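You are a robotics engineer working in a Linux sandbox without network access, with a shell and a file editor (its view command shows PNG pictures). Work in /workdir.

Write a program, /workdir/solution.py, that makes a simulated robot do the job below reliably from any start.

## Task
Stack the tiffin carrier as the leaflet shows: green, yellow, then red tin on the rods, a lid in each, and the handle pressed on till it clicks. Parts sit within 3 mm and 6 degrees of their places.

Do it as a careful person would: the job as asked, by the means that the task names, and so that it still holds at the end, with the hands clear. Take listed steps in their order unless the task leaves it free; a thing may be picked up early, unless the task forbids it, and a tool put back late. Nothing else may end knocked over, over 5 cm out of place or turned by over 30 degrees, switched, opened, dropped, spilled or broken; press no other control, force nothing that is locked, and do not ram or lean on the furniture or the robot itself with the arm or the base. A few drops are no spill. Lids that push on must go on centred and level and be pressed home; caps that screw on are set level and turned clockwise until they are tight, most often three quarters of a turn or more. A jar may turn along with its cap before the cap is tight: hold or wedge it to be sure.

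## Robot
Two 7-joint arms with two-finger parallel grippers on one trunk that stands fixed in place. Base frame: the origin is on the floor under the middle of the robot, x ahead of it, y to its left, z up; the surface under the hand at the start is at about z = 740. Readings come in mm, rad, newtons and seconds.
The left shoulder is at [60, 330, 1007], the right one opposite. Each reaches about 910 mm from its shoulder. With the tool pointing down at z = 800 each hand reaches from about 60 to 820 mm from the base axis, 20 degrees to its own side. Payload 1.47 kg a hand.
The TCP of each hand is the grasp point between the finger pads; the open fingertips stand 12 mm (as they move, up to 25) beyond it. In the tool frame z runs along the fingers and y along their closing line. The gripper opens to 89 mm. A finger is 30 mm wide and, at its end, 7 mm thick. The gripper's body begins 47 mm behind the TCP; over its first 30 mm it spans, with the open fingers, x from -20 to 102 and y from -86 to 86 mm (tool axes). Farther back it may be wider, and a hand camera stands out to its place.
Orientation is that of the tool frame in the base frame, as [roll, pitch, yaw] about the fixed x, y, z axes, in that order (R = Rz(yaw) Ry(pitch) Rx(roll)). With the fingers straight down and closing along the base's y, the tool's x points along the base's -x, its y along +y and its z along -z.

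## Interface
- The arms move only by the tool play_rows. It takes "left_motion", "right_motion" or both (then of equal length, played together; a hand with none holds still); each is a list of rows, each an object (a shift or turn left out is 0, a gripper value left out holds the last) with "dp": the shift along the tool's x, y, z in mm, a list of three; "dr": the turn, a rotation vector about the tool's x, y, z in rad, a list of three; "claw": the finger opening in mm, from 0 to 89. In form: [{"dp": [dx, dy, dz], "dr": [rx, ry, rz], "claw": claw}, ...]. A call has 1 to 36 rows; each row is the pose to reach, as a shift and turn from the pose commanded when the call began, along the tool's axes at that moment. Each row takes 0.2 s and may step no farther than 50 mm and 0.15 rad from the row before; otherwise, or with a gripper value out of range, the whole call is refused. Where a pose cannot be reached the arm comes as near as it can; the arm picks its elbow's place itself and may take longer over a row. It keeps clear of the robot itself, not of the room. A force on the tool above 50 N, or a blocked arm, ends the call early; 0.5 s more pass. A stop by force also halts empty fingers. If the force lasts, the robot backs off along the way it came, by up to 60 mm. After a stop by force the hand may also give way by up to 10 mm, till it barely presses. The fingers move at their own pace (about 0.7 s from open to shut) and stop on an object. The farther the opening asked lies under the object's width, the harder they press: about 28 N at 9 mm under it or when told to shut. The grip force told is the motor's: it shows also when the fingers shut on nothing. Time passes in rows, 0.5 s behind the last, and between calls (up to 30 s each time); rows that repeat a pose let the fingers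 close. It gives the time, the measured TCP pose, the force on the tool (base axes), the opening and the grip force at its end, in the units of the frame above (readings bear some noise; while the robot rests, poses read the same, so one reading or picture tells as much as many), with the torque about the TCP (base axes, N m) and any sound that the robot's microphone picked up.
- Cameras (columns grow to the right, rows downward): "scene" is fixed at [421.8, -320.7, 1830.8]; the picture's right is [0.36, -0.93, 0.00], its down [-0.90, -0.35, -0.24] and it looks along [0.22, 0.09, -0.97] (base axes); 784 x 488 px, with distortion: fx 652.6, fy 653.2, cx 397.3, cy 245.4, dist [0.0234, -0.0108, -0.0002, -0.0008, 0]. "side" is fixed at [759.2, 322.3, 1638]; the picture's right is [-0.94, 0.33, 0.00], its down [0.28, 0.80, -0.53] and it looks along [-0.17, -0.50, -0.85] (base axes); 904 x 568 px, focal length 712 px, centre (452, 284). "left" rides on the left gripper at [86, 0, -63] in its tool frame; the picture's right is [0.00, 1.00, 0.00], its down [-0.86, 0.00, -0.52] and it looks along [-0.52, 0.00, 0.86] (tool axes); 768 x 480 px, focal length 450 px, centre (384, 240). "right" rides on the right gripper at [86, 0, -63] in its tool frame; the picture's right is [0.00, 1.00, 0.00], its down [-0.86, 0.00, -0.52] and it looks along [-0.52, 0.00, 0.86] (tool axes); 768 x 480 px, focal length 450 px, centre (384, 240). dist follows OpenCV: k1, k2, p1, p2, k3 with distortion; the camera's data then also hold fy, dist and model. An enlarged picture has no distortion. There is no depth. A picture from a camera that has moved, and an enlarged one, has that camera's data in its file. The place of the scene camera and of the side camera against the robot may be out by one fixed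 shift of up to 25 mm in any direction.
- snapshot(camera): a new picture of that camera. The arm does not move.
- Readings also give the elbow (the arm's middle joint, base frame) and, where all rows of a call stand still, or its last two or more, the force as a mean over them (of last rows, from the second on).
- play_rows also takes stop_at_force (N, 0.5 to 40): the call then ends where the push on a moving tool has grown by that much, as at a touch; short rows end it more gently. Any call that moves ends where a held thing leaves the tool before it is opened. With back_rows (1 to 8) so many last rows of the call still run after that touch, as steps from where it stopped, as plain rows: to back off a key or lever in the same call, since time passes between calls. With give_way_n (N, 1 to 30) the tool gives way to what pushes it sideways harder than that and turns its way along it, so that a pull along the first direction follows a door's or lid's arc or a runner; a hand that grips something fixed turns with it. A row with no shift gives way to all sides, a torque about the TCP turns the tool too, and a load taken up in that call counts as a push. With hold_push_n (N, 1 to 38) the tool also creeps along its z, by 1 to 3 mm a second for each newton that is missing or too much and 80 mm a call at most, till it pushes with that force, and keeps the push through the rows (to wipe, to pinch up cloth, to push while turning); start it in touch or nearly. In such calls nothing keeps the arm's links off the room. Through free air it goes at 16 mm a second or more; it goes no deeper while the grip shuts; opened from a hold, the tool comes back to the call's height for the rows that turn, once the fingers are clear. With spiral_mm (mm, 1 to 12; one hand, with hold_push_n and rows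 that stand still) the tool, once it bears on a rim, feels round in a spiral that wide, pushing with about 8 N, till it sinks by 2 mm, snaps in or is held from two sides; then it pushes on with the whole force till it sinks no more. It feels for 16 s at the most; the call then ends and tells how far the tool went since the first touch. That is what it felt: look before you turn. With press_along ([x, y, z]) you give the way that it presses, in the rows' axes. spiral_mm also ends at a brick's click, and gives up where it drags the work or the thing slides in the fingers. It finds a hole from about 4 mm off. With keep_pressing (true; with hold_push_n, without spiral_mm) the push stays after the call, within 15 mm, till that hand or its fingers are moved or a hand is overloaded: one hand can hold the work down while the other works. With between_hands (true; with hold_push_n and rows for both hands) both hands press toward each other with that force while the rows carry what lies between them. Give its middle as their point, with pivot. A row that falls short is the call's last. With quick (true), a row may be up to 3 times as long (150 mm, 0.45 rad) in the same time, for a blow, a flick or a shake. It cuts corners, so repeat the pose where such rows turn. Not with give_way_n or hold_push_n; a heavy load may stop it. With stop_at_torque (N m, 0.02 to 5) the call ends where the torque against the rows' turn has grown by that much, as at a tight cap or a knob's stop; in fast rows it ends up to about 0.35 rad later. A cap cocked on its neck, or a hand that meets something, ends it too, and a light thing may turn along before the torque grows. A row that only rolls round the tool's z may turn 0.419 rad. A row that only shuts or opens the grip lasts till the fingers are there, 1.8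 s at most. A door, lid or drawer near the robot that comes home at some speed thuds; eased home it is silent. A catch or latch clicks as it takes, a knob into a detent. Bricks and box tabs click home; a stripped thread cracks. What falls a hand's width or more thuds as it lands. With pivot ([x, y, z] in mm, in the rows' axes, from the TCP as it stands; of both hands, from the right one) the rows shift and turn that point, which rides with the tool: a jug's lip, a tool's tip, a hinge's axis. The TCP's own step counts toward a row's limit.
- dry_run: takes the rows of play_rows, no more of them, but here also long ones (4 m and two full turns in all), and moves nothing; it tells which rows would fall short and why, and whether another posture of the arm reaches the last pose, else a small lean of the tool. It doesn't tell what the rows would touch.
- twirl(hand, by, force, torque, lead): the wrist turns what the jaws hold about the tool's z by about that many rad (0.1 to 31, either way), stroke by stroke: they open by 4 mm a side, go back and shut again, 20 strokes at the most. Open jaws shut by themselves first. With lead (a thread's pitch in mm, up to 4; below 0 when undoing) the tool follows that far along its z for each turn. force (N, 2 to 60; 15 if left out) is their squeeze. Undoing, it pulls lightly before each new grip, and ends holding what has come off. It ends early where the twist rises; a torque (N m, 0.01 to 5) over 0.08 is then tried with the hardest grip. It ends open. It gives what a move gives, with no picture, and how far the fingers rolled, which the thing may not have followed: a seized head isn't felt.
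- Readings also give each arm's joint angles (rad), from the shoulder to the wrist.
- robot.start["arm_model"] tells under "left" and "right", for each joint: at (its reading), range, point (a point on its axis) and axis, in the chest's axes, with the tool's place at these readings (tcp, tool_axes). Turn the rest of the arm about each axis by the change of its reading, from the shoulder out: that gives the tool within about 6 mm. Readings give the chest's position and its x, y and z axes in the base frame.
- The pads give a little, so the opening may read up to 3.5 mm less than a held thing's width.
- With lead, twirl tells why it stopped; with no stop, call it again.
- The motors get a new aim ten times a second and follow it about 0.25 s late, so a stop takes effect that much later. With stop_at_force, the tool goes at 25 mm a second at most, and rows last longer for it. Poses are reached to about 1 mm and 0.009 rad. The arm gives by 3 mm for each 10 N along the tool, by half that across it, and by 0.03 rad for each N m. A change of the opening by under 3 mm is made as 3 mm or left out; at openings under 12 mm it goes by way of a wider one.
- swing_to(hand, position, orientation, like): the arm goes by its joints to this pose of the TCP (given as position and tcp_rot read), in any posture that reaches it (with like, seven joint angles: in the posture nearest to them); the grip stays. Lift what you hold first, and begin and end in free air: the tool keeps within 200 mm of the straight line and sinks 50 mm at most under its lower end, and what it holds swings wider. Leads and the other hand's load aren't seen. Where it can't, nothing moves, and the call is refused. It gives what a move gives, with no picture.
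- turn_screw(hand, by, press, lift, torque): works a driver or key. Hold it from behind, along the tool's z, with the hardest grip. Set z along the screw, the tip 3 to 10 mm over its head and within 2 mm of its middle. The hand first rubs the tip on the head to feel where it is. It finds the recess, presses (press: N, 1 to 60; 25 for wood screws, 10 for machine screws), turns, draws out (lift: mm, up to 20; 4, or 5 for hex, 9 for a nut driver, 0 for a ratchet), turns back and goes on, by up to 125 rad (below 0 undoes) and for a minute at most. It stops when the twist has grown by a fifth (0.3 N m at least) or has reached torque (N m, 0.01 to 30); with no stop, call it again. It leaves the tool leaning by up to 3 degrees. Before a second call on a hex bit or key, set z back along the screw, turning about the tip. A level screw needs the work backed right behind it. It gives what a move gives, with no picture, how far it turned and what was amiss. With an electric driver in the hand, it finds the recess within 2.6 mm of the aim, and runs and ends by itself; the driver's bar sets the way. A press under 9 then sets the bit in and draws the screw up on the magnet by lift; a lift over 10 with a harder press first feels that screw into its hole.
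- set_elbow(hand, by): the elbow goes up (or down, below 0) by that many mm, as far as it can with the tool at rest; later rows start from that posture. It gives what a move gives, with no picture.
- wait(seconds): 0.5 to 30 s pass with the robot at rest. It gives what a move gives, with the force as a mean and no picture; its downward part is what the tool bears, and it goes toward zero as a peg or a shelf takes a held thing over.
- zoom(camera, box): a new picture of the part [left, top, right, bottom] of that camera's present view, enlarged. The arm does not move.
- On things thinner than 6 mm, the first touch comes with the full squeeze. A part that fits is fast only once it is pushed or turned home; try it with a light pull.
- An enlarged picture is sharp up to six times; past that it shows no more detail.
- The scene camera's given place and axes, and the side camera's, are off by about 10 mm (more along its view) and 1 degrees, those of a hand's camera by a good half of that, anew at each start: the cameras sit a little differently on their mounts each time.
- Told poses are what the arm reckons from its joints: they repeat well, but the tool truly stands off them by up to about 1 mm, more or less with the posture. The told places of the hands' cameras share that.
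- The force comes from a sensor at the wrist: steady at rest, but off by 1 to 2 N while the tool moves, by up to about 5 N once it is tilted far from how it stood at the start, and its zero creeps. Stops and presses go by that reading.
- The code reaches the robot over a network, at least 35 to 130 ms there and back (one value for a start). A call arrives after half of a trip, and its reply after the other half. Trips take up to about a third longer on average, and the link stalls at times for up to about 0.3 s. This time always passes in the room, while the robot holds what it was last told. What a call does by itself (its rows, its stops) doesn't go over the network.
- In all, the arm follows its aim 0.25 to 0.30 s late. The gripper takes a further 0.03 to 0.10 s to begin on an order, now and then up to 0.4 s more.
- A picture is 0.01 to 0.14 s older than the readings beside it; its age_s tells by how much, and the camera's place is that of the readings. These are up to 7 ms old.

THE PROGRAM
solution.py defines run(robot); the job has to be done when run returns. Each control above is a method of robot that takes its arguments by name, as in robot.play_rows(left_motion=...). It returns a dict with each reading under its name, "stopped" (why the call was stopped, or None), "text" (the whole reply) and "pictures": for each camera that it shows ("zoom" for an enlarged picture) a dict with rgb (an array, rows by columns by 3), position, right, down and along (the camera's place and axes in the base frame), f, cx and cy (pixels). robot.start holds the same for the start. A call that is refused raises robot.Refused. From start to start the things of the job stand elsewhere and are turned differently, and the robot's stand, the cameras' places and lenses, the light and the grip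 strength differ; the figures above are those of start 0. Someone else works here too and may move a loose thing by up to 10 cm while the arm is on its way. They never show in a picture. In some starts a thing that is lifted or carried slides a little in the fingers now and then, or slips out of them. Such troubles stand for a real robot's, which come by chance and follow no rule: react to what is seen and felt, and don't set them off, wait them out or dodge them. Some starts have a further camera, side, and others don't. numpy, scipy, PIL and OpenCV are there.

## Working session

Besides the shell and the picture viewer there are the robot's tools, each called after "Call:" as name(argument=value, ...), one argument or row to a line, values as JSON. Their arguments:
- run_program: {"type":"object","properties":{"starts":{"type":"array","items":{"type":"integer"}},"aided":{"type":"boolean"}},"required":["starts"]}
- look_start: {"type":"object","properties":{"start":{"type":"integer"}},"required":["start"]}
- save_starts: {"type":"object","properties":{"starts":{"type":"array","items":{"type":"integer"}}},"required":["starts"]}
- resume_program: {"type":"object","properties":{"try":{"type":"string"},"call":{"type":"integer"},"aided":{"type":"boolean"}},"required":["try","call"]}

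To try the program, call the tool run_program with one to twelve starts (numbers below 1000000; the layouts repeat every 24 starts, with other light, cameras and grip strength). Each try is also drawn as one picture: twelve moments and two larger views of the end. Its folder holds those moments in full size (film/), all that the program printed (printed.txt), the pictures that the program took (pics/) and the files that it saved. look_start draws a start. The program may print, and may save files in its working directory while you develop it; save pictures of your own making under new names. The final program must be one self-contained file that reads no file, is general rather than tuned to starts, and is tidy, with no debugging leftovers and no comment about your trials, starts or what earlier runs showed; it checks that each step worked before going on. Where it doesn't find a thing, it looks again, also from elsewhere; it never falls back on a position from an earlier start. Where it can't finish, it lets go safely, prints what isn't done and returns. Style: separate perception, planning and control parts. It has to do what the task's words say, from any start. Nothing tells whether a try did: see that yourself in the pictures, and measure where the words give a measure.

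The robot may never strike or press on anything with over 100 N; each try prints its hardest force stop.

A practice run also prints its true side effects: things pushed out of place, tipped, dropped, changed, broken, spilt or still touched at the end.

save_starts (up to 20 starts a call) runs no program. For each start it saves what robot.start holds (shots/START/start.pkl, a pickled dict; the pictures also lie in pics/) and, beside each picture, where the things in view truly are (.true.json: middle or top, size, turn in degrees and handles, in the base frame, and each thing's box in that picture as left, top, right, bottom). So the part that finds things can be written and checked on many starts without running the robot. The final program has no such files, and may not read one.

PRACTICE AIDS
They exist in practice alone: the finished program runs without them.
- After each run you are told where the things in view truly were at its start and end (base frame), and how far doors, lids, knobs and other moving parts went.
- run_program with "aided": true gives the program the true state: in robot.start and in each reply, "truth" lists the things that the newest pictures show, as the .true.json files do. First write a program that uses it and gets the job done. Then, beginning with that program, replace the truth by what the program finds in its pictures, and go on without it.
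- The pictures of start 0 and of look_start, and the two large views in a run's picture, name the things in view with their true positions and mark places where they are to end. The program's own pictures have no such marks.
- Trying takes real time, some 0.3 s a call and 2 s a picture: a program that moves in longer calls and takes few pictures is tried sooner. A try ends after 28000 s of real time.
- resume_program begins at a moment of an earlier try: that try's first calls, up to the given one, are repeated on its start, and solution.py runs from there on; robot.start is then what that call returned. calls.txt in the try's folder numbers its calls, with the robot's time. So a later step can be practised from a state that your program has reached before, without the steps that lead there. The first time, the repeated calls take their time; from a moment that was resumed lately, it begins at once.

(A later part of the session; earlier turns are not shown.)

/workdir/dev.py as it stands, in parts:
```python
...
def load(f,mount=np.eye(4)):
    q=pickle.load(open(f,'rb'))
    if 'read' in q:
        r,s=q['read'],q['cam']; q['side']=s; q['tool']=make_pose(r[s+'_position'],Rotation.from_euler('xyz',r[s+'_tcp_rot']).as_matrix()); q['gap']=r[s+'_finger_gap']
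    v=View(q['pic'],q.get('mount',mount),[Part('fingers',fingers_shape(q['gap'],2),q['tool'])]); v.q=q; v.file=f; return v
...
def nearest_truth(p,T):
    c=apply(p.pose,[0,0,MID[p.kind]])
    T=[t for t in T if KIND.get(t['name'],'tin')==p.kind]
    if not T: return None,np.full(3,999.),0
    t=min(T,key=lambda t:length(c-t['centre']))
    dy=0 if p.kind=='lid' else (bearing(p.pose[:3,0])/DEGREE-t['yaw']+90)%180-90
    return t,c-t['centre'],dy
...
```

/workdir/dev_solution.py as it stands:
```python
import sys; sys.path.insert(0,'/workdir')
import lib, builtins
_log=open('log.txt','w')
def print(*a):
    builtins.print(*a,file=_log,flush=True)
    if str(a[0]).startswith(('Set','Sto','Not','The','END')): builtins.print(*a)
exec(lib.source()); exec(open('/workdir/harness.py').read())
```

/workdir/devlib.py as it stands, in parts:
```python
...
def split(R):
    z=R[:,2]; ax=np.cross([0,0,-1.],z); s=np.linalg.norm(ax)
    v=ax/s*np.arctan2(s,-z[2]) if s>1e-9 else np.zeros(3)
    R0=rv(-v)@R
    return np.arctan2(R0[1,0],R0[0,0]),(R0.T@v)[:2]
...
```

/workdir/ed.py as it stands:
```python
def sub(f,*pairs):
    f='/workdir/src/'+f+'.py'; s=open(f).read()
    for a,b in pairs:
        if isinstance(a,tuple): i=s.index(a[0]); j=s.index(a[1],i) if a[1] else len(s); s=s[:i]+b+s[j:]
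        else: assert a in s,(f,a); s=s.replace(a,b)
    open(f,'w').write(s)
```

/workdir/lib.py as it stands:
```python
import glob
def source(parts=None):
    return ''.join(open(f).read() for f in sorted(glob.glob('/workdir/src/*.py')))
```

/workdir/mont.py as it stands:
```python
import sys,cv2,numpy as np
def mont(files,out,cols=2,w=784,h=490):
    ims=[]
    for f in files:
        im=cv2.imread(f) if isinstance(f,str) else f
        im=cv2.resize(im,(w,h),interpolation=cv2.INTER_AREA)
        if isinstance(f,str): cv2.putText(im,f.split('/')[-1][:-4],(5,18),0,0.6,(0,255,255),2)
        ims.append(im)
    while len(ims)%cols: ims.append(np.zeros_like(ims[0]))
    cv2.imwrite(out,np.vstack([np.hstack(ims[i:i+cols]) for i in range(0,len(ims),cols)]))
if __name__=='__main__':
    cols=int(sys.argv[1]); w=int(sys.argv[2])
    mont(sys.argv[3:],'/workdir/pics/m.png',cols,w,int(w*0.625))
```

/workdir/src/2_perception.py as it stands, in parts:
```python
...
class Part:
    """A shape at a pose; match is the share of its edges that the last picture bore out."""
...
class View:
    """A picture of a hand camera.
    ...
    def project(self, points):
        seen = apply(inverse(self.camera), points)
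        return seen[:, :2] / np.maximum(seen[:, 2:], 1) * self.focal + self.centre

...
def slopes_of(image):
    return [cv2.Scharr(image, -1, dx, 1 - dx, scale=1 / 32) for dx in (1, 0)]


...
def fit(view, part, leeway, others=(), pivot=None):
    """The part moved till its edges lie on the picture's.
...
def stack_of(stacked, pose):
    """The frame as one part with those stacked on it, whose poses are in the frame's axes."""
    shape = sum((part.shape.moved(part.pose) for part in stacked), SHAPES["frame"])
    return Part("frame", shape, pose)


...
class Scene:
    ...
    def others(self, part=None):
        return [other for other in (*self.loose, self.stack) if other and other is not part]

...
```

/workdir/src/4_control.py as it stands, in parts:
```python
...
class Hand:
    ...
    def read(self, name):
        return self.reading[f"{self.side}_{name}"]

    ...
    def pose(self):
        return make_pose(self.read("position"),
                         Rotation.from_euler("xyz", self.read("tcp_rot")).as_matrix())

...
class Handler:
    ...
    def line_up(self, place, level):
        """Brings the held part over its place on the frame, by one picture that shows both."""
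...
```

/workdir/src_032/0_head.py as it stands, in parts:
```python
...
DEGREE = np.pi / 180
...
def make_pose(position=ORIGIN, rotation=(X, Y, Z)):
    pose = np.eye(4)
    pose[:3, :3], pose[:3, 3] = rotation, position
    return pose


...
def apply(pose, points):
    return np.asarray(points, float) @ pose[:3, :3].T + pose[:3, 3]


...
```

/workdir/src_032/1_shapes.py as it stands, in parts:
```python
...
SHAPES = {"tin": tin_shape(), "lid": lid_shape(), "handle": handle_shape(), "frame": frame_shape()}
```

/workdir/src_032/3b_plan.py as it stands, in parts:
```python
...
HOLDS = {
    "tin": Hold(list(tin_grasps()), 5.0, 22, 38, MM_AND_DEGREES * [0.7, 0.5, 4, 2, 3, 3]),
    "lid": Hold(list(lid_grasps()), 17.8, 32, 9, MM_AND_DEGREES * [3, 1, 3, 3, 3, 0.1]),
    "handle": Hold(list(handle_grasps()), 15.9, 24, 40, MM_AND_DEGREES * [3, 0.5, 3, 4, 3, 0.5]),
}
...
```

View /workdir/pics/m.png

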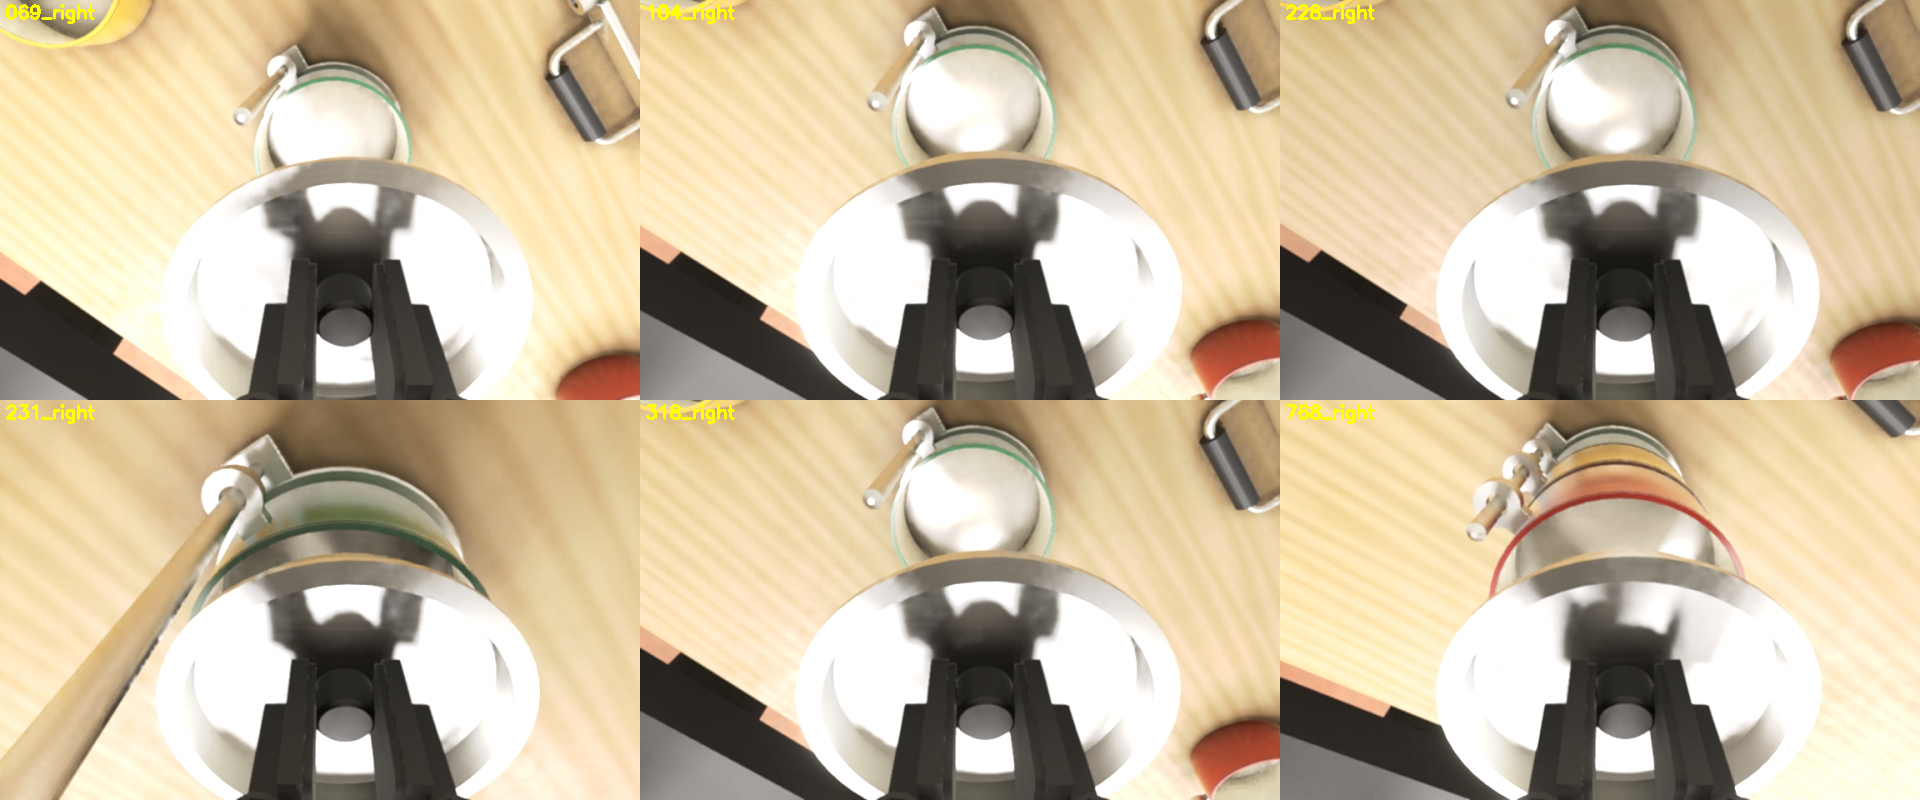

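```bash
cd /workdir; cp dev_solution.py solution.py
```

```text
(no output)
```

Call:
run_program(
  starts=[117,111,118],
  aided=true,
)

```text
start 117: the program ran to its end; ended at 1626 s after 783 calls; force stops 0; side effects: none; picture: runs/044_start117/film.png
truly, at the start (base frame, mm): tiffin frame middle [574.0, -1.0, 827.0], turned 79.0 degrees; green tin middle [488.0, -229.0, 764.0], turned -6.0 degrees; tin lid middle [694.0, 331.0, 748.0], turned 5.0 degrees; yellow tin middle [525.0, 202.0, 764.0], turned 144.0 degrees; tin lid middle [783.0, -269.0, 748.0], turned 84.0 degrees; red tin middle [616.0, -410.0, 764.0], turned -175.0 degrees; tin lid middle [730.0, 86.0, 748.0], turned 83.0 degrees; tiffin handle middle [742.0, -97.0, 750.0], turned -89.0 degrees
truly, at the end (base frame, mm): tiffin frame middle [574.0, 0.0, 827.0], turned 80.0 degrees; green tin middle [573.0, 1.0, 769.0], turned 80.0 degrees; tin lid middle [560.0, -230.0, 748.0], turned -88.0 degrees; yellow tin middle [573.0, 1.0, 819.0], turned 80.0 degrees; tin lid middle [573.0, 1.0, 786.0], turned 82.0 degrees; red tin middle [573.0, 0.0, 869.0], turned -100.0 degrees; tin lid middle [574.0, 1.0, 836.0], turned 118.0 degrees; tiffin handle middle [742.0, -97.0, 750.0], turned -89.0 degrees
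Setback: the lid sits askew in the fingers.
Setback: the lid sits askew in the fingers.
Setback: the lid sits askew in the fingers.
Setback: the lid sits askew in the fingers.
Setback: the lid sits askew in the fingers.
Setback: the lid sits askew in the fingers.
Setback: the lid sits askew in the fingers.
Setback: the lid sits askew in the fingers.
Setback: the lid sits askew in the fingers.
Setback: the lid sits askew in the fingers.
Setback: the lid sits askew in the fingers.
Setback: the lid sits askew in the fingers.
Setback: the lid sits askew in the fingers.
Setback: the lid sits askew in the fingers.
Setback: the lid sits askew in the fingers.
Setback: the lid sits askew in the fingers.
Setback: the lid sits askew in the fingers.
Setback: the lid sits askew in the fingers.
Setback: the lid sits askew in the fingers.
Setback: the lid sits askew in the fingers.
Setback: the lid sits askew in the fingers.
Not done: put on the lid, put on the handle, press the handle till it clicks.
END clock 1625.8 looks 129 cpu 112

start 111: the program ran to its end; ended at 665 s after 300 calls; force stops 0; side effects: none; picture: runs/044_start111/film.png
truly, at the start (base frame, mm): tiffin frame middle [525.0, -87.0, 827.0], turned 35.0 degrees; green tin middle [502.0, -301.0, 764.0], turned 131.0 degrees; tin lid middle [738.0, 333.0, 748.0], turned -103.0 degrees; yellow tin middle [568.0, 140.0, 764.0], turned 100.0 degrees; tin lid middle [687.0, -267.0, 748.0], turned -178.0 degrees; red tin middle [595.0, -489.0, 764.0], turned 16.0 degrees; tin lid middle [729.0, 127.0, 748.0], turned -70.0 degrees; tiffin handle middle [680.0, -54.0, 750.0], turned -111.0 degrees
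truly, at the end (base frame, mm): tiffin frame middle [528.0, -85.0, 827.0], turned 35.0 degrees; green tin middle [527.0, -86.0, 769.0], turned -145.0 degrees; tin lid middle [528.0, -85.0, 886.0], turned 149.0 degrees; yellow tin middle [528.0, -85.0, 819.0], turned 35.0 degrees; tin lid middle [528.0, -85.0, 786.0], turned -167.0 degrees; red tin middle [528.0, -84.0, 869.0], turned 35.0 degrees; tin lid middle [529.0, -85.0, 836.0], turned -120.0 degrees; tiffin handle middle [528.0, -85.0, 920.0], turned -145.0 degrees
Setback: the part left the fingers.
Setback: the part left the fingers.
Setback: the part left the fingers.
Setback: the right hand didn't arrive: stopped in row 1 (right hand): the held thing left the tool; the commanded pose is now the measured one.
The carrier is stacked and its handle has clicked.
END clock 665.2 looks 59 cpu 60

start 118: the program ran to its end; ended at 632 s after 294 calls; force stops 0; side effects: none; picture: runs/044_start118/film.png
truly, at the start (base frame, mm): tiffin frame middle [516.0, -110.0, 827.0], turned -82.0 degrees; green tin middle [424.0, -304.0, 764.0], turned -161.0 degrees; tin lid middle [722.0, 268.0, 748.0], turned -166.0 degrees; yellow tin middle [529.0, 74.0, 764.0], turned -126.0 degrees; tin lid middle [618.0, -320.0, 748.0], turned -78.0 degrees; red tin middle [672.0, -557.0, 764.0], turned -172.0 degrees; tin lid middle [755.0, 106.0, 748.0], turned -81.0 degrees; tiffin handle middle [716.0, -78.0, 750.0], turned -121.0 degrees
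truly, at the end (base frame, mm): tiffin frame middle [515.0, -109.0, 827.0], turned -81.0 degrees; green tin middle [515.0, -108.0, 769.0], turned -82.0 degrees; tin lid middle [515.0, -110.0, 886.0], turned 155.0 degrees; yellow tin middle [515.0, -109.0, 819.0], turned -82.0 degrees; tin lid middle [515.0, -108.0, 786.0], turned -9.0 degrees; red tin middle [516.0, -109.0, 869.0], turned -81.0 degrees; tin lid middle [515.0, -108.0, 836.0], turned -100.0 degrees; tiffin handle middle [515.0, -109.0, 920.0], turned -81.0 degrees
Setback: the part left the fingers.
Setback: the green tin has moved.
Setback: the part left the fingers.
The carrier is stacked and its handle has clicked.
END clock 632.1 looks 60 cpu 56
```

```bash
cd /workdir; cp cand_043.py solution.py; ls runs | tail -4
```

```text
043_start119
044_start111
044_start117
044_start118
```

```bash
cd /workdir; cat probe_truth.py; tail -3 runs/043_start111/calls.txt; cat runs/043_start111/printed.txt | uniq -c; ls runs/043_start111/pics | grep png | tr '\n' ' ' | sed 's/.png//g' | cut -c1-1500; echo; grep -E "FIT line_up|FIT measure_part|SEEN|FIT measure_stack" runs/044_start117/log.txt | awk '{k=$1" "$2; for(i=3;i<=NF;i++){ if($i ~ /^[01]\.[0-9][0-9]$/){v=$i;break} k=k" "$i}; if(!(k in mn)||v<mn[k])mn[k]=v; if(v>mx[k])mx[k]=v; n[k]++} END{for(k in n)print k,n[k],mn[k],mx[k]}' | sort
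```

```text
def run(robot):
    r=robot.snapshot(camera='scene')
    for t in r['truth']: print(t['name'],t['centre'],t.get('yaw'),t.get('tilt'))
    print(r['truth'][2])
543 1352.4 s play_rows
544 1352.5 s snapshot
545 1358.5 s play_rows
      3 Setback: the part left the fingers.
     10 Setback: no lid is to be found.
      1 Not done: put on the lid, put on the handle, press the handle till it clicks.
000_left 000_right 000_scene 000_side 008_left 011_left 016_right 019_right 022_right 024_right 028_right 038_right 043_right 053_right 055_right 059_right 070_right 074_right 083_right 087_left 094_right 103_right 107_right 116_right 121_left 125_left 136_right 141_left 143_left 147_left 165_right 167_right 170_right 180_right 186_right 188_right 191_right 200_right 204_right 212_right 216_left 219_left 236_right 238_right 241_right 252_right 254_right 256_right 258_right 262_left 265_right 268_left 272_right 274_right 277_left 279_left 283_right 285_right 287_right 289_right 291_right 293_right 297_left 300_right 303_left 307_right 309_right 312_left 314_left 318_right 320_right 322_right 324_right 326_right 328_right 333_left 336_right 339_left 342_right 345_right 348_left 350_left 353_right 355_right 357_right 359_right 362_right 364_right 367_left 370_right 373_left 377_right 379_right 382_left 384_left 387_right 389_right 392_right 395_right 397_right 399_right 403_left 406_right 410_left 413_right 415_right 418_left 420_left 423_right 425_right 428_right 430_right 432_right 434_right 437_left 440_right 443_left 447_right 449_right 452_left 454_left 457_right 459_right 461_right 463_right 466_right 469_right 472_left 475_right 478_left 481_right 483_right 486_left 489_left 493_right 495_right 497_right 499_right 501_right 503_right 507_left 510_right 515_left 518_right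 520_right 523_left 525_left 528_right 530_right 532_right 534_right 537_right 539_right 544_left 547_r

FIT line_up frame 15 0.69 0.85
FIT line_up green tin 2 0.89 0.89
FIT line_up lid 30 0.49 0.76
FIT line_up red tin 2 0.89 0.90
FIT line_up yellow tin 2 0.89 0.89
FIT measure_part green tin 1 0.86 0.86
FIT measure_part lid 24 0.72 0.89
FIT measure_part red tin 1 0.89 0.89
FIT measure_part yellow tin 2 0.91 0.94
FIT measure_stack frame 155 0.00 0.77
FIT measure_stack green tin 22 0.61 0.74
FIT measure_stack lid 6 0.64 0.74
FIT measure_stack red tin 26 0.72 0.82
FIT measure_stack yellow tin 2 0.74 0.75
SEEN frame 1 0.81 0.81
SEEN green tin 2 0.85 0.86
SEEN handle 4 0.74 0.81
SEEN lid 27 0.60 0.92
SEEN red tin 3 0.69 0.84
SEEN yellow tin 3 0.90 0.94
```

View /workdir/runs/043_start111/film.png

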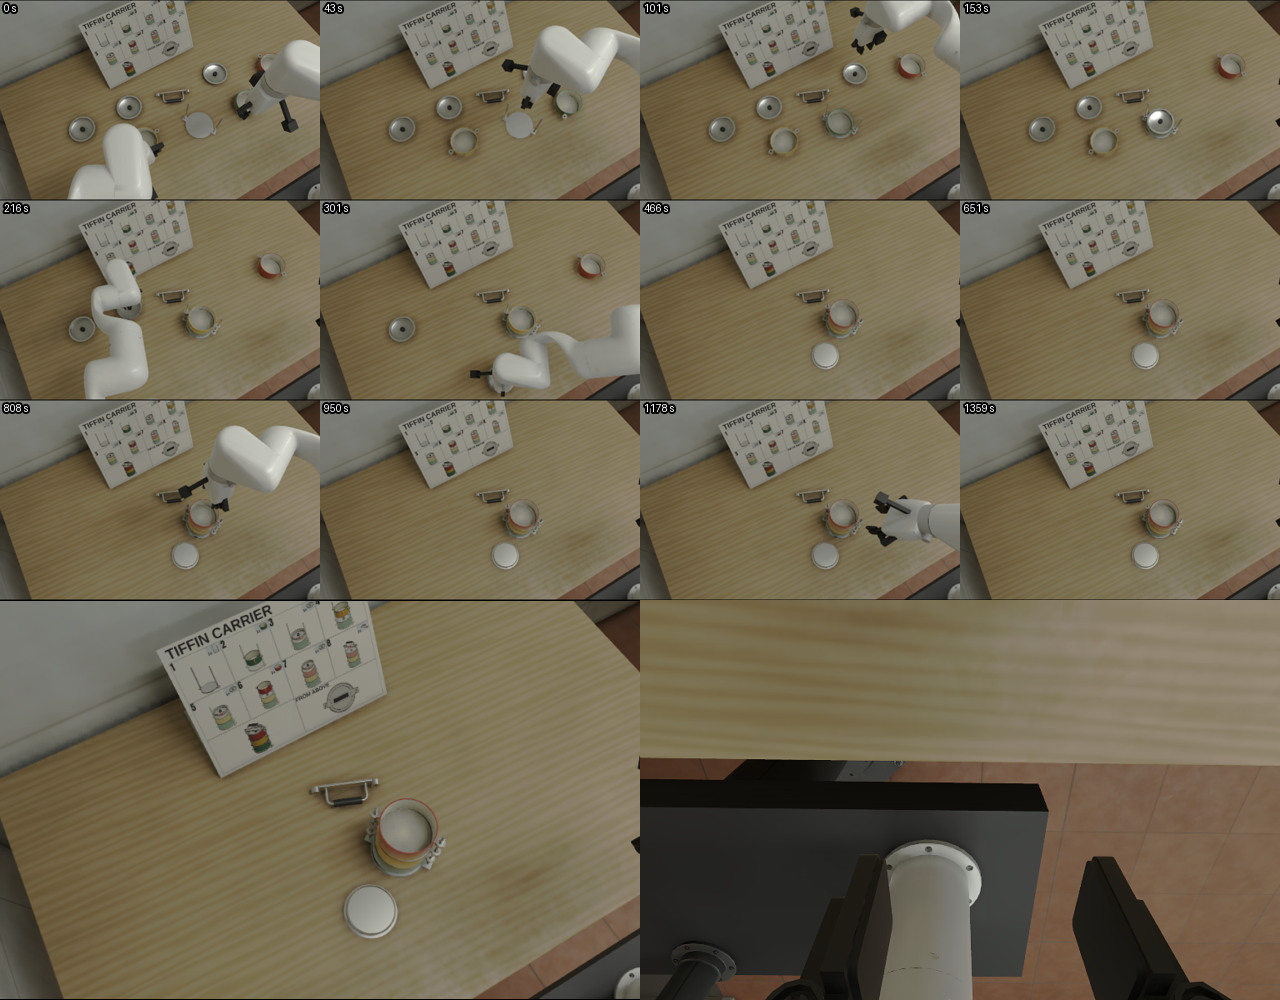

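```bash
cd /workdir; sed -n 232,256p runs/043_start111/calls.txt | tr '\n' ';'; echo; cat drops.sh; cat slides.py | head -30; ls runs | sed 's/_start.*//' | uniq -c | tr '\n' ' '; echo; for r in $(ls runs | sed 's/_start.*//' | uniq); do n=$(ls runs/${r}_*/*.pkl 2>/dev/null | wc -l); [ $n -gt 0 ] && echo -n "$r:$n "; done; nproc; df -h /workdir | tail -1
```

```text
232 503.2 s play_rows;233 503.3 s snapshot;234 508.3 s play_rows;235 510.7 s play_rows;236 510.8 s snapshot;237 515.3 s play_rows;238 515.3 s snapshot;239 519.5 s play_rows;240 523.1 s play_rows;241 523.2 s snapshot;242 527.4 s play_rows;243 527.5 s snapshot;244 535.0 s play_rows;245 535.1 s snapshot;246 540.5 s play_rows;247 540.6 s snapshot;248 544.8 s play_rows;249 544.9 s snapshot;250 550.3 s play_rows;251 550.4 s snapshot;252 557.2 s play_rows;253 560.6 s play_rows;254 560.7 s snapshot;255 566.8 s play_rows;256 569.8 s play_rows;
#!/bin/bash
for f in runs/$1_*/log.txt; do awk -v f=${f#runs/} '/^PICK/{p=$5" "$6; n=0} /^  +[0-9]/{n++; last=$0} /left the fingers|Trying.*held thing left/{sub(/\/log.txt/,"",f); print f, p, n, last}' $f; done | sed 's/  */ /g; s/ q \[[^]]*\]//; s/ F \[[^]]*\]//; s/(\(right\|left\) hand): the held.*measured one//' | cut -c1-170
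import sys,glob,re,numpy as np
M={}
for f in sorted(sum((glob.glob(f'runs/{r}_*/log.txt') for r in sys.argv[1:]),[])):
    for l in open(f):
        if l.startswith('LOOK'): look=l.split()[1]
        m=re.match(r'\s+FIT (line_up|measure_held|held) (.*?) (\d\.\d\d) moved \[(.*?)\](.*)',l)
        if m:
            v=np.array(m[4].split(),float); k=m[2].split()[-1]; M.setdefault(k,[]).append(float(m[3])); t=re.search(r'/(\d+)',m[5])
            if k!='frame' and (abs(v[:3]).max()>3.5 or abs(v[3:]).max()>3 or float(m[3])<.7 or t and int(t[1])>3): print(f[5:-8],look,re.sub(' +',' ',l[14:-1]))
for k,v in M.items(): print(k,len(v),np.percentile(v,[0,2,10,50,90]).round(2))
      1 003       1 004       1 005       1 006       1 007       1 008       1 009       1 010       1 011       1 012      12 013       1 014       2 015       2 016      12 017      12 018      12 019       8 020      12 021       1 022       1 023       1 024       1 025       1 026       1 027      12 028      12 029       1 030       4 031      12 032      12 033      12 034      12 035       1 036       1 037       4 038       2 039      12 040      12 041       1 042      12 043       3 044 
004:25 005:13 006:26 007:1 008:30 009:30 010:20 011:10 012:17 013:120 014:48 015:136 016:106 017:770 018:745 019:396 020:626 028:678 029:640 031:260 038:503 039:110 042:50 044:248 2
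/dev/vda        252G   14G   68G  17% /
```

```bash
cd /workdir; cat src/3a_arm.py; cat inject.py; cat exp3.py; cat ed.py
```

```text
# ========================================================================================= planning

TRAVEL_HEIGHT = TABLE + ROD_HEIGHT + 50  # an empty hand passes over everything here
CARRY_LEVEL, PASS_LEVEL = 62.0, ROD_HEIGHT + 18  # a held part passes over loose parts, and rods
APPROACH, LIFT = 35.0, 45.0  # the straight stretches into a grasp and out of a part's place
LEAST_ROOM, GOOD_ROOM = 2.5, 12.0  # between the arm and other things
PART_BERTH, STACK_BERTH = 130.0, 165.0  # that a carried part gives others, middle to middle
TIPPING_ROLL = 22 * DEGREE  # a handle that is let go at this roll tips upright
DETOUR_COST, REPEAT_COST = 3.5, 1.0
FAIR_MARGIN = 1.0  # a plan that costs only this much more than the cheapest grasp will do
LEANS = np.array([0, 6, -6, 12, -12, 20, -20, 28, 36]) * DEGREE
SPOTS = np.array([(x, y, TABLE) for x in range(380, 760, 45) for y in range(-590, 420, 45)], float)


class Trouble(Exception):
    """A step can't be done, or didn't go as planned."""


class Arm:
    """What one arm can reach."""

    LEAST_REACH, REACH = 160.0, 641.0  # from shoulder to wrist
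    WRIST_BEHIND, WRIST_ASIDE, MOST_TWIST = 247.0, 76.0, 125 * DEGREE
    CAMERA = np.array([86.0, 0.0, -63.0])

    def __init__(self, side):
        self.side, self.sign = side, 1 if side == "left" else -1
        self.shoulder = np.array([60.0, 330.0 * self.sign, 1007.0])
        self.ready = tool_pose((540, 330 * self.sign, 1020), 0.0)
        self.park = tool_pose((300, 370 * self.sign, 1020), 0.0)

    def outward(self, pose):
        """The bearing from the shoulder."""
        return bearing(pose[:3, 3] - self.shoulder)

    def twist(self, tool):
        """How far the last joint is from the middle of its range, with the elbow up."""
        return wrap(yaw_and_lean(tool)[0] - self.outward(tool))

    def elbow_swing(self, tool, elbow):
        """How far the elbow is beside the upright plane through shoulder and tool."""
        return abs((elbow - self.shoulder) @ heading(self.outward(tool) + np.pi / 2))

    def heel(self, tool):
        """The rear end of the hand."""
        return apply(tool, -Z * self.WRIST_BEHIND)

    def wrist(self, tool, origin):
        """The middle of the wrist's cross joint, for a forearm that comes from this origin."""
        axis, toward = tool[:3, 2], origin - self.heel(tool)
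        return self.heel(tool) + self.WRIST_ASIDE * unit(toward - (toward @ axis) * axis)

    def reaches(self, tool):
        return length(self.wrist(tool, self.shoulder) - self.shoulder) < self.REACH

    def faces(self, point, across=110):
        """Whether a point is on this arm's side of the table, or not far across."""
        return self.sign * point[1] > -across

    def covers(self, point):
        """Whether a point is in the zone where this arm works at ease."""
        return self.faces(point) and 320 < length(point[:2] - self.shoulder[:2]) < 660

    def keeps_off_other_arm(self, tool):
        return (self.faces(tool[:3, 3], across=140) and self.faces(self.wrist(tool, self.shoulder))
                and length(self.heel(tool)[:2] - self.shoulder[:2] * [1, -1]) > 260)

    def strain(self, tool):
        """A cost for working at this pose; infinite if the arm can't."""
        stretch = length(self.wrist(tool, self.shoulder) - self.shoulder)
        if not (self.LEAST_REACH < stretch < self.REACH and self.keeps_off_other_arm(tool)):
            return np.inf
        twist = abs(self.twist(tool)) / self.MOST_TWIST
        return twist ** 2 if twist < 1 else np.inf

    def clearance(self, tool, gap, points):
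        """The least distance from the points to gripper, wrist and forearm, be it low or steep."""
        links = []
        for origin in (self.shoulder, self.shoulder + 500 * Z):
            wrist = self.wrist(tool, origin)
            right = unit(np.cross(origin - wrist, tool[:3, 2]))
            links += [Tube(wrist - 55 * right, wrist + 105 * right, 52),
                      Tube(wrist + 70 * right, origin, 45)]
        return min(gripper_shape(gap).distance(apply(inverse(tool), points)),
                   Shape(links).distance(points))

    def state(self, tool, twist=None):
        """Position, yaw and lean; between two such states the wrist never winds up."""
        yaw, lean = yaw_and_lean(tool)
        middle = self.outward(tool) + (twist or 0.0)
        return np.r_[tool[:3, 3], middle + wrap(yaw - middle), lean]

    def leaning_out(self, tool, angle):
        """The tool after its fingers have been pointed away from the shoulder by this angle."""
        return nudged(tool, np.r_[0, 0, 0, angle * heading(self.outward(tool) - np.pi / 2)])

    def turned_away(self, tool):
        """The tool after its heel has been swung a little away from the other arm."""
        return nudged(tool, np.r_[0, 0, 0, 20 * DEGREE * np.cross(self.sign * Y, tool[:3, 2])])

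    def within_reach(self, tool):
        """The tool at the same place, leaning out as much as it takes to get there."""
        for angle in np.arange(0, 45, 3) * DEGREE:
            if self.reaches(self.leaning_out(tool, angle)):
                return self.leaning_out(tool, angle)
        raise Trouble(f"a place is out of the {self.side} arm's reach")

    def viewpoint(self, target, height, twist=0.0, lean=0.0, slant=0.22):
        """A tool at this height whose camera sees the target, at this slant to the fingers."""
        level = tool_pose(target, self.outward(make_pose(target)) + twist)
        for angle in np.arange(lean, 61 * DEGREE, 5 * DEGREE):
            tool = self.leaning_out(level, angle) @ make_pose(-self.CAMERA)
            sight = tool[:3, :3] @ (Z - slant * X)
            tool = shifted(tool, sight * (height - tool[2, 3]) / sight[2])
            if self.reaches(tool):
                return tool
        raise Trouble(f"a place is out of the {self.side} camera's sight")


def between(start, end, shares):
    """Tool poses at these shares of the way from one state to another."""
    states = start + (end - start) * np.array(shares)[:, None]
    return [tool_pose(state[:3], state[3], state[4:]) for state in states]


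# dev only: opens the fingers on the way over the stack, to see how parts land
_rng=np.random.default_rng(int(_time.time()*1000)%2**31)
_po=Handler.put_on; _pl=Hand.play
def _put(self,goal):
    _S['inject']=_rng.random()<_S.get('rate',{}).get(self.load.part.kind,.5) and _S.get('drops',0)<_S.get('most',99); _S['goal']=goal@self.load.grasp.pose
    try: return _po(self,goal)
    finally: _S['inject']=False
_put.__name__='w'; Handler.put_on=_put
def _play(self,poses,gap=None,**o):
    if _S.get('inject') and apart(poses[-1],_S['goal'])<3 and apart(poses[0],_S['goal'])>60:
        _S['inject']=False; _S['drops']=_S.get('drops',0)+1
        d=_rng.choice([_rng.uniform(0,25),_rng.uniform(10,110)]); w=unit((poses[0][:3,3]-poses[-1][:3,3])*(X+Y)); at=shifted(poses[-1],w*d)
        self.move(at); print(f'INJECT {_S["job"].handler.load.part.name} step {_S["job"].scene.steps} at {d:.0f}')
        _pl(self,[self.aim],self.gap+8); _pl(self,[self.aim]*3,0)
        if not self.holding: raise Trouble('it was let fall')
        poses=[p for p in poses if apart(p,poses[-1])<=d]
    return _pl(self,poses,gap,**o)
_play.__name__='w'; Hand.play=_play
_S['rate']={'tin':0,'lid':0,'handle':1}; _S['most']=1
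class _R:
    random=staticmethod(lambda:0.5); uniform=staticmethod(lambda a,b:0); choice=staticmethod(lambda l:16)
_rng=_R
def sub(f,*pairs):
    f='/workdir/src/'+f+'.py'; s=open(f).read()
    for a,b in pairs:
        if isinstance(a,tuple): i=s.index(a[0]); j=s.index(a[1],i) if a[1] else len(s); s=s[:i]+b+s[j:]
        else: assert a in s,(f,a); s=s.replace(a,b)
    open(f,'w').write(s)
```

```bash
cd /workdir; python - <<'E'
import glob,re
L=open('runs/043_start111/calls.txt').read().split('\n')
S=[l.split()[0] for l in L if 'snapshot' in l]
P=[f.split('/')[-1][:-4] for f in sorted(glob.glob('runs/043_start111/pics/*.png'))][4:]
print(len(S),len(P)); print(list(zip(S,P))[28:38])
E
sed -n 196,226p runs/043_start111/calls.txt | tr '\n' ';'
cat > t_light.py <<'E'
import glob,cv2,numpy as np,sys
rows=[]
for d in sorted(glob.glob('runs/0*_start*')):
    if d[5:8] not in sys.argv[1:]: continue
    F=sorted(glob.glob(d+'/pics/*_right.png'))[1::4]
    if not F: continue
    I=[cv2.imread(f) for f in F]
    med=np.mean([np.median(i) for i in I]); sat=np.mean([(i.min(2)>247).mean() for i in I])
    g=[cv2.cvtColor(i,cv2.COLOR_BGR2GRAY).astype(np.float32) for i in I]
    noise=np.mean([np.median(abs(cv2.Laplacian(x,-1))) for x in g]); sharp=np.mean([np.percentile(np.hypot(cv2.Sobel(x,-1,1,0),cv2.Sobel(x,-1,0,1)),99.8)/8/np.median(x) for x in g])
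    rows.append((med,sat,noise,sharp,d[5:]))
for k,n in enumerate(['median','sat','noise','sharp']):
    rows.sort(key=lambda r:r[k]); print(n,np.percentile([r[k] for r in rows],[0,10,50,90,100]).round(3)); print('  low',[(r[4],round(float(r[k]),2)) for r in rows[:4]]); print('  high',[(r[4],round(float(r[k]),2)) for r in rows[-6:]])
E
python t_light.py 021 032 033 034 035 040 041 043
```

```text
172 172
[('139', '170_right'), ('148', '180_right'), ('153', '186_right'), ('155', '188_right'), ('158', '191_right'), ('166', '200_right'), ('169', '204_right'), ('177', '212_right'), ('180', '216_left'), ('183', '219_left')]
196 415.8 s play_rows;197 419.4 s play_rows;198 419.4 s snapshot;199 422.7 s play_rows;200 422.7 s snapshot;201 426.7 s play_rows;202 428.9 s play_rows;203 429.0 s snapshot;204 430.3 s play_rows;205 434.7 s play_rows;206 435.9 s play_rows;207 436.9 s play_rows;208 438.6 s play_rows;209 440.2 s play_rows;210 442.2 s play_rows;211 443.8 s play_rows;212 445.6 s play_rows;213 445.6 s snapshot;214 450.4 s play_rows;215 450.5 s snapshot;216 455.0 s play_rows;217 455.0 s snapshot;218 460.4 s play_rows;219 460.4 s snapshot;220 466.5 s play_rows;221 469.7 s play_rows;222 469.8 s snapshot;223 475.7 s play_rows;224 478.1 s play_rows;225 478.2 s snapshot;226 482.9 s play_rows;median [ 95.333 100.119 110.885 123.792 210.966]
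  low [('034_start4825', 95.33), ('040_start95', 95.43), ('033_start73', 96.64), ('035_start41200', 97.09)]
  high [('033_start72', 128.45), ('040_start87', 129.55), ('033_start81', 130.0), ('035_start31500', 130.0), ('034_start12100', 141.33), ('043_start117', 210.97)]
sat [0.    0.    0.002 0.009 0.054]
  low [('043_start113', 0.0), ('021_start29', 0.0), ('021_start32', 0.0), ('041_start107', 0.0)]
  high [('040_start87', 0.01), ('041_start106', 0.01), ('032_start65', 0.01), ('033_start72', 0.01), ('040_start94', 0.01), ('043_start117', 0.05)]
noise [2.    2.    3.    4.773 5.091]
  low [('021_start29', 2.0), ('021_start32', 2.0), ('033_start80', 2.0), ('034_start4825', 2.0)]
  high [('035_start43625', 5.0), ('041_start105', 5.0), ('035_start55750', 5.0), ('021_start25', 5.0), ('043_start116', 5.0), ('033_start72', 5.09)]
sharp [0.265 0.363 0.459 0.559 0.636]
  low [('043_start117', 0.27), ('043_start111', 0.29), ('035_start38775', 0.32), ('040_start85', 0.33)]
  high [('032_start71', 0.61), ('021_start34', 0.62), ('040_start90', 0.63), ('043_start114', 0.63), ('035_start41200', 0.63), ('041_start96', 0.64)]
```

```bash
cd /workdir; python - <<'E'
import glob,cv2,numpy as np
for d in ['043_start117','040_start93','032_start69','034_start12100','043_start111']:
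    for s in('right','left'):
        F=sorted(glob.glob(f'runs/{d}/pics/*_{s}.png'))[:12]
        print(d,s,[int(cv2.imread(f).mean()) for f in F])
E
P=runs/043_start117/pics; Q=runs/043_start111/pics;  python mont.py 3 560 $P/000_right.png $P/013_right.png $P/050_right.png $Q/241_right.png $Q/252_right.png $Q/254_right.png
```

```text
043_start117 right [202, 201, 224, 182, 182, 185, 180, 182, 192, 198, 182, 189]
043_start117 left [100, 102, 91, 84, 95, 92, 96]
040_start93 right [115, 113, 115, 102, 102, 95, 101, 105, 109, 110, 103, 99]
040_start93 left [100, 101, 112, 95, 108, 114, 101]
032_start69 right [106, 111, 111, 102, 102, 90, 111, 99, 89, 91, 91, 102]
032_start69 left [93, 92, 106, 87, 91, 98, 92, 98, 91, 97, 90, 94]
034_start12100 right [136, 156, 138, 135, 135, 134, 138, 136, 124, 127, 127, 148]
034_start12100 left [125, 129, 130, 127, 120]
043_start111 right [95, 93, 99, 86, 87, 81, 102, 87, 93, 96, 84, 87]
043_start111 left [94, 92, 94, 91, 96, 96, 86, 92, 85, 101, 100, 96]
```

View /workdir/pics/m.png

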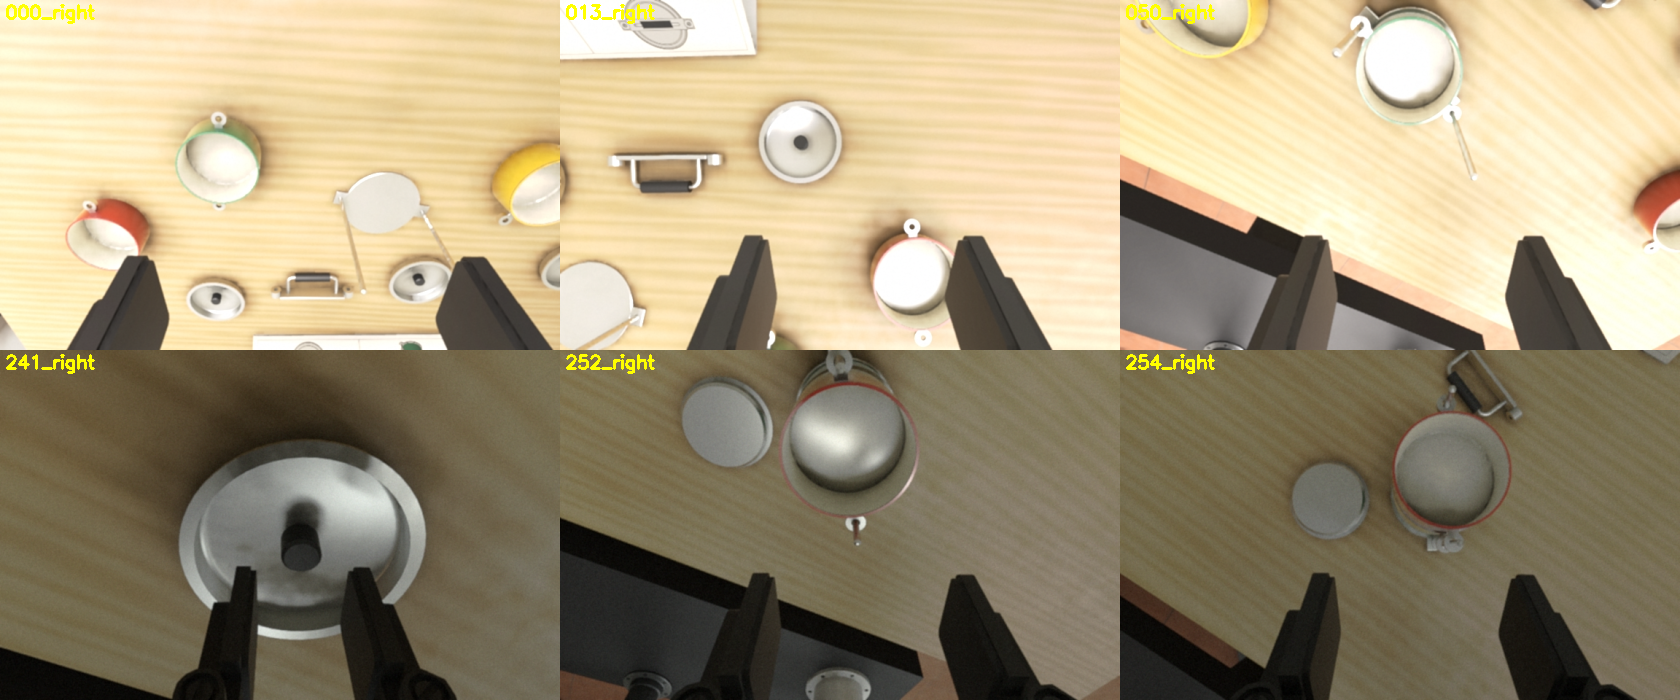

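```bash
cd /workdir; cat > t_glare.py <<'E'
from dev import *
import dev
def variant(level,size,gain):
    def init(self,picture,mount=None,masks=(),_i=View._i):
        _i(self,picture,mount,masks)
        self.glare=cv2.erode(picture['rgb'].min(2),np.ones((size,size)))>level
        g=max(gain/(120/np.median(picture['rgb'])),1)
        self.channels*=g; self.slopes=slopes_of(self.channels)
    View.__init__=init
View._i=View.__init__
_ve=visible_edges
def ve(view,part,others):
    P,D,W=_ve(view,part,others); c,r=np.round(view.project(P)).astype(int).T; k=~view.glare[r,c]
    return P[k],D[k],W[k]
dev.visible_edges=ve
F=sorted(glob.glob('runs/044_start117/*line_up.pkl'))
for V in [(256,1,0),(250,5,0),(247,5,0),(245,3,0),(256,1,.9),(247,5,.9),(250,5,.8)]:
    variant(*V); out=[]
    for f in F:
        fits=pickle.load(open(f[:-3]+'fit','rb')); n,pose,m,_,prior=fits[0]
        if n!='lid': continue
        v=load(f); q=v.q; hold=HOLDS['lid']; held=Part(n,SHAPES[n],prior)
        st=stack_of([Part(a,SHAPES[a.split()[-1]],p) for a,p in q['stacked']],q['stack'])
        h=dev.fit(v,held,hold.leeway,[st],make_pose(apply(held.pose,Z*hold.height),q['tool'][:3,:3]))
        t,e,_=nearest_truth(h,q['truth']); out.append([h.match,*e,np.arccos(h.pose[2,2])/DEGREE])
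    out=np.array(out); print(V,np.percentile(out[:,0],[0,10,50,100]),'err mean',out[:,1:].mean(0),'max',abs(out[:,1:]).max(0))
E
python t_glare.py; grep "FIT line_up lid" runs/044_start117/log.txt | sed 's/  */ /g' | sort | head -8
```

```text
(256, 1, 0) [0.49 0.57 0.64 0.76] err mean [ 0.06  0.28 -0.16  0.75] max [0.68 0.88 0.89 1.64]
(250, 5, 0) [0.63 0.7  0.74 0.78] err mean [ 0.06  0.31 -0.13  0.77] max [0.68 0.94 0.89 1.65]
(247, 5, 0) [0.66 0.71 0.75 0.79] err mean [ 0.07  0.32 -0.12  0.78] max [0.68 0.94 0.82 1.65]
(245, 3, 0) [0.64 0.71 0.76 0.8 ] err mean [0.04 0.33 0.03 0.65] max [0.75 0.92 0.87 1.83]
(256, 1, 0.9) [0.55 0.64 0.69 0.81] err mean [ 0.05  0.27 -0.17  0.72] max [0.68 0.86 0.9  1.59]
(247, 5, 0.9) [0.72 0.78 0.81 0.84] err mean [ 0.06  0.31 -0.12  0.76] max [0.68 0.94 0.81 1.61]
(250, 5, 0.8) [0.69 0.76 0.79 0.82] err mean [ 0.06  0.31 -0.13  0.76] max [0.68 0.95 0.9  1.62]
 FIT line_up lid 0.49 moved [-0.3 0.4 -1.2 0.7 -0.5 -0. ] vs truth [ 0. 0.6 -0. ] yaw 0.0 tilt 1.0/0
 FIT line_up lid 0.55 moved [-0.1 0.1 -1.6 0.3 -0.5 -0. ] vs truth [ 0.4 0.5 -0.1] yaw 0.0 tilt 0.7/0
 FIT line_up lid 0.56 moved [ 0.4 0.9 -1.3 0.6 -1. 0. ] vs truth [0.3 0.1 0.3] yaw 0.0 tilt 1.2/0
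 FIT line_up lid 0.57 moved [-0.2 0.1 -1.5 0.5 -0.9 -0. ] vs truth [-0.1 0.6 -0.3] yaw 0.0 tilt 1.2/0
 FIT line_up lid 0.58 moved [ 0.3 0.4 -1.2 0.4 -0.5 0. ] vs truth [0.6 0.6 0.3] yaw 0.0 tilt 0.5/1
 FIT line_up lid 0.58 moved [-0. 0.5 -1.4 0.8 -0.8 0. ] vs truth [-0.2 0.7 0.1] yaw 0.0 tilt 1.2/0
 FIT line_up lid 0.61 moved [ 0.1 0.7 -1. 0.7 -0.7 -0. ] vs truth [ 0.3 0.3 -0.4] yaw 0.0 tilt 1.0/1
 FIT line_up lid 0.61 moved [-0.2 0.1 -2.1 0.6 -0.4 0. ] vs truth [ 0.5 0.6 -0.1] yaw 0.0 tilt 1.0/0
```

```bash
cd /workdir; cat > e1.py <<'E'
from ed import sub
sub('2_perception',
('''        self.rgb = picture["rgb"].astype(np.float32)
        self.rgb *= 120 / max(np.median(self.rgb), 1)
        red, green, blue = cv2.split(self.rgb)
''','''        raw = picture["rgb"].astype(np.float32)
        gain = 120 / max(float(np.median(raw)), 1)
        self.rgb, self.glare = gain * raw, cv2.erode(raw.min(2), np.ones((5, 5))) > 247
        red, green, blue = cv2.split(max(gain, 1) * raw)
'''),
('''        """Which points are in the picture, and behind neither the fingers nor the other parts."""
''','''        """Which points are in the picture, and not lost in glare or behind fingers or others."""
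'''),
('''        for other in (*self.masks, *others):
''','''        columns, rows = np.round(pixels[shown]).astype(int).T
        shown[shown] = ~self.glare[rows, columns]
        for other in (*self.masks, *others):
'''))
E
python e1.py; cat > t_expo.py <<'E'
import glob,cv2,numpy as np,sys
rows={}
for f in glob.glob('runs/0*_start*/pics/000_*.png')+glob.glob('shots/*/pics/*.png'):
    cam=f.split('_')[-1][:-4]; st=f.split('/')[1].split('start')[-1]
    if cam not in('left','right') or (st,cam) in rows: continue
    i=cv2.imread(f); x=cv2.cvtColor(i,cv2.COLOR_BGR2GRAY).astype(np.float32); m=np.median(i.reshape(-1,3),0)
    rows[st,cam]=(np.median(i),np.median(abs(cv2.Laplacian(x,-1)))/np.median(x)*100,np.percentile(np.hypot(cv2.Sobel(x,-1,1,0),cv2.Sobel(x,-1,0,1)),99.8)/8/np.median(x),m[2]/m[1],m[0]/m[1])
print(len(rows))
for k,n in enumerate(['median','noise','sharp','r/g','b/g']):
    R=sorted(rows,key=lambda r:rows[r][k]); print(n,np.percentile([rows[r][k] for r in R],[0,10,50,90,100]).round(2)); f=lambda L:' '.join(f'{r[0]}{r[1][0]}:{rows[r][k]:.3g}' for r in L); print('  low',f(R[:7])); print('  high',f(R[-9:]))
E
python t_expo.py; ls shots | wc -l
```

```text
288
median [ 82.  98. 112. 128. 219.]
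  low 39l:82 68l:85 105l:87 45l:89 79l:89 58l:90 19l:90
  high 31500r:136 118r:137 23r:138 47r:138 12100r:142 6r:142 57r:146 33925l:152 117r:219
noise [0.89 1.61 2.54 3.83 5.88]
  low 117r:0.889 12100r:1.38 118r:1.42 87r:1.44 57l:1.46 99l:1.46 32l:1.46
  high 7r:4.76 77l:4.76 34r:4.76 7250l:4.9 16950l:4.95 71l:5.05 36l:5.05 68l:5.62 39l:5.88
sharp [0.22 0.29 0.37 0.45 0.56]
  low 117r:0.221 2r:0.249 38775r:0.251 18r:0.252 20r:0.252 22l:0.253 118l:0.255
  high 3l:0.499 4825l:0.5 16950l:0.501 54l:0.504 95l:0.507 71r:0.51 41200r:0.532 96r:0.534 17l:0.555
r/g [0.93 1.07 1.11 1.15 1.27]
  low 107r:0.932 5r:1 63r:1.03 19375l:1.04 108l:1.05 46050r:1.05 89r:1.05
  high 70r:1.18 19l:1.18 55l:1.18 38l:1.19 80r:1.19 45l:1.21 49l:1.22 90l:1.23 112l:1.27
b/g [0.64 0.69 0.74 0.8  0.88]
  low 49l:0.636 79l:0.641 80l:0.646 90l:0.649 10l:0.65 80r:0.651 110l:0.653
  high 57r:0.826 118r:0.829 9675r:0.829 32r:0.839 4r:0.844 5r:0.85 19375r:0.852 12100r:0.859 107r:0.881
24
```

Call:
save_starts(
  starts=[5000,5001,5002,5003,5004,5005,5006,5007,5008,5009,5010,5011,5012,5013,5014,5015,5016,5017,5018,5019],
)

```text
shots/5000: start.pkl, pics/000_scene.true.json, pics/000_right.true.json, pics/000_left.true.json, pics/000_side.true.json
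shots/5001: start.pkl, pics/000_scene.true.json, pics/000_right.true.json, pics/000_left.true.json, pics/000_side.true.json
shots/5002: start.pkl, pics/000_scene.true.json, pics/000_right.true.json, pics/000_left.true.json, pics/000_side.true.json
shots/5003: start.pkl, pics/000_scene.true.json, pics/000_right.true.json, pics/000_left.true.json, pics/000_side.true.json
shots/5004: start.pkl, pics/000_scene.true.json, pics/000_right.true.json, pics/000_left.true.json, pics/000_side.true.json
shots/5005: start.pkl, pics/000_scene.true.json, pics/000_right.true.json, pics/000_left.true.json, pics/000_side.true.json
shots/5006: start.pkl, pics/000_scene.true.json, pics/000_right.true.json, pics/000_left.true.json, pics/000_side.true.json
shots/5007: start.pkl, pics/000_scene.true.json, pics/000_right.true.json, pics/000_left.true.json, pics/000_side.true.json
shots/5008: start.pkl, pics/000_scene.true.json, pics/000_right.true.json, pics/000_left.true.json, pics/000_side.true.json
shots/5009: start.pkl, pics/000_scene.true.json, pics/000_right.true.json, pics/000_left.true.json, pics/000_side.true.json
shots/5010: start.pkl, pics/000_scene.true.json, pics/000_right.true.json, pics/000_left.true.json, pics/000_side.true.json
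shots/5011: start.pkl, pics/000_scene.true.json, pics/000_right.true.json, pics/000_left.true.json, pics/000_side.true.json
shots/5012: start.pkl, pics/000_scene.true.json, pics/000_right.true.json, pics/000_left.true.json, pics/000_side.true.json
shots/5013: start.pkl, pics/000_scene.true.json, pics/000_right.true.json, pics/000_left.true.json, pics/000_side.true.json
shots/5014: start.pkl, pics/000_scene.true.json, pics/000_right.true.json, pics/000_left.true.json, pics/000_side.true.json
shots/5015: start.pkl, pics/000_scene.true.json, pics/000_right.true.json, pics/000_left.true.json, pics/000_side.true.json
shots/5016: start.pkl, pics/000_scene.true.json, pics/000_right.true.json, pics/000_left.true.json, pics/000_side.true.json
shots/5017: start.pkl, pics/000_scene.true.json, pics/000_right.true.json, pics/000_left.true.json, pics/000_side.true.json
shots/5018: start.pkl, pics/000_scene.true.json, pics/000_right.true.json, pics/000_left.true.json, pics/000_side.true.json
shots/5019: start.pkl, pics/000_scene.true.json, pics/000_right.true.json, pics/000_left.true.json, pics/000_side.true.json
```

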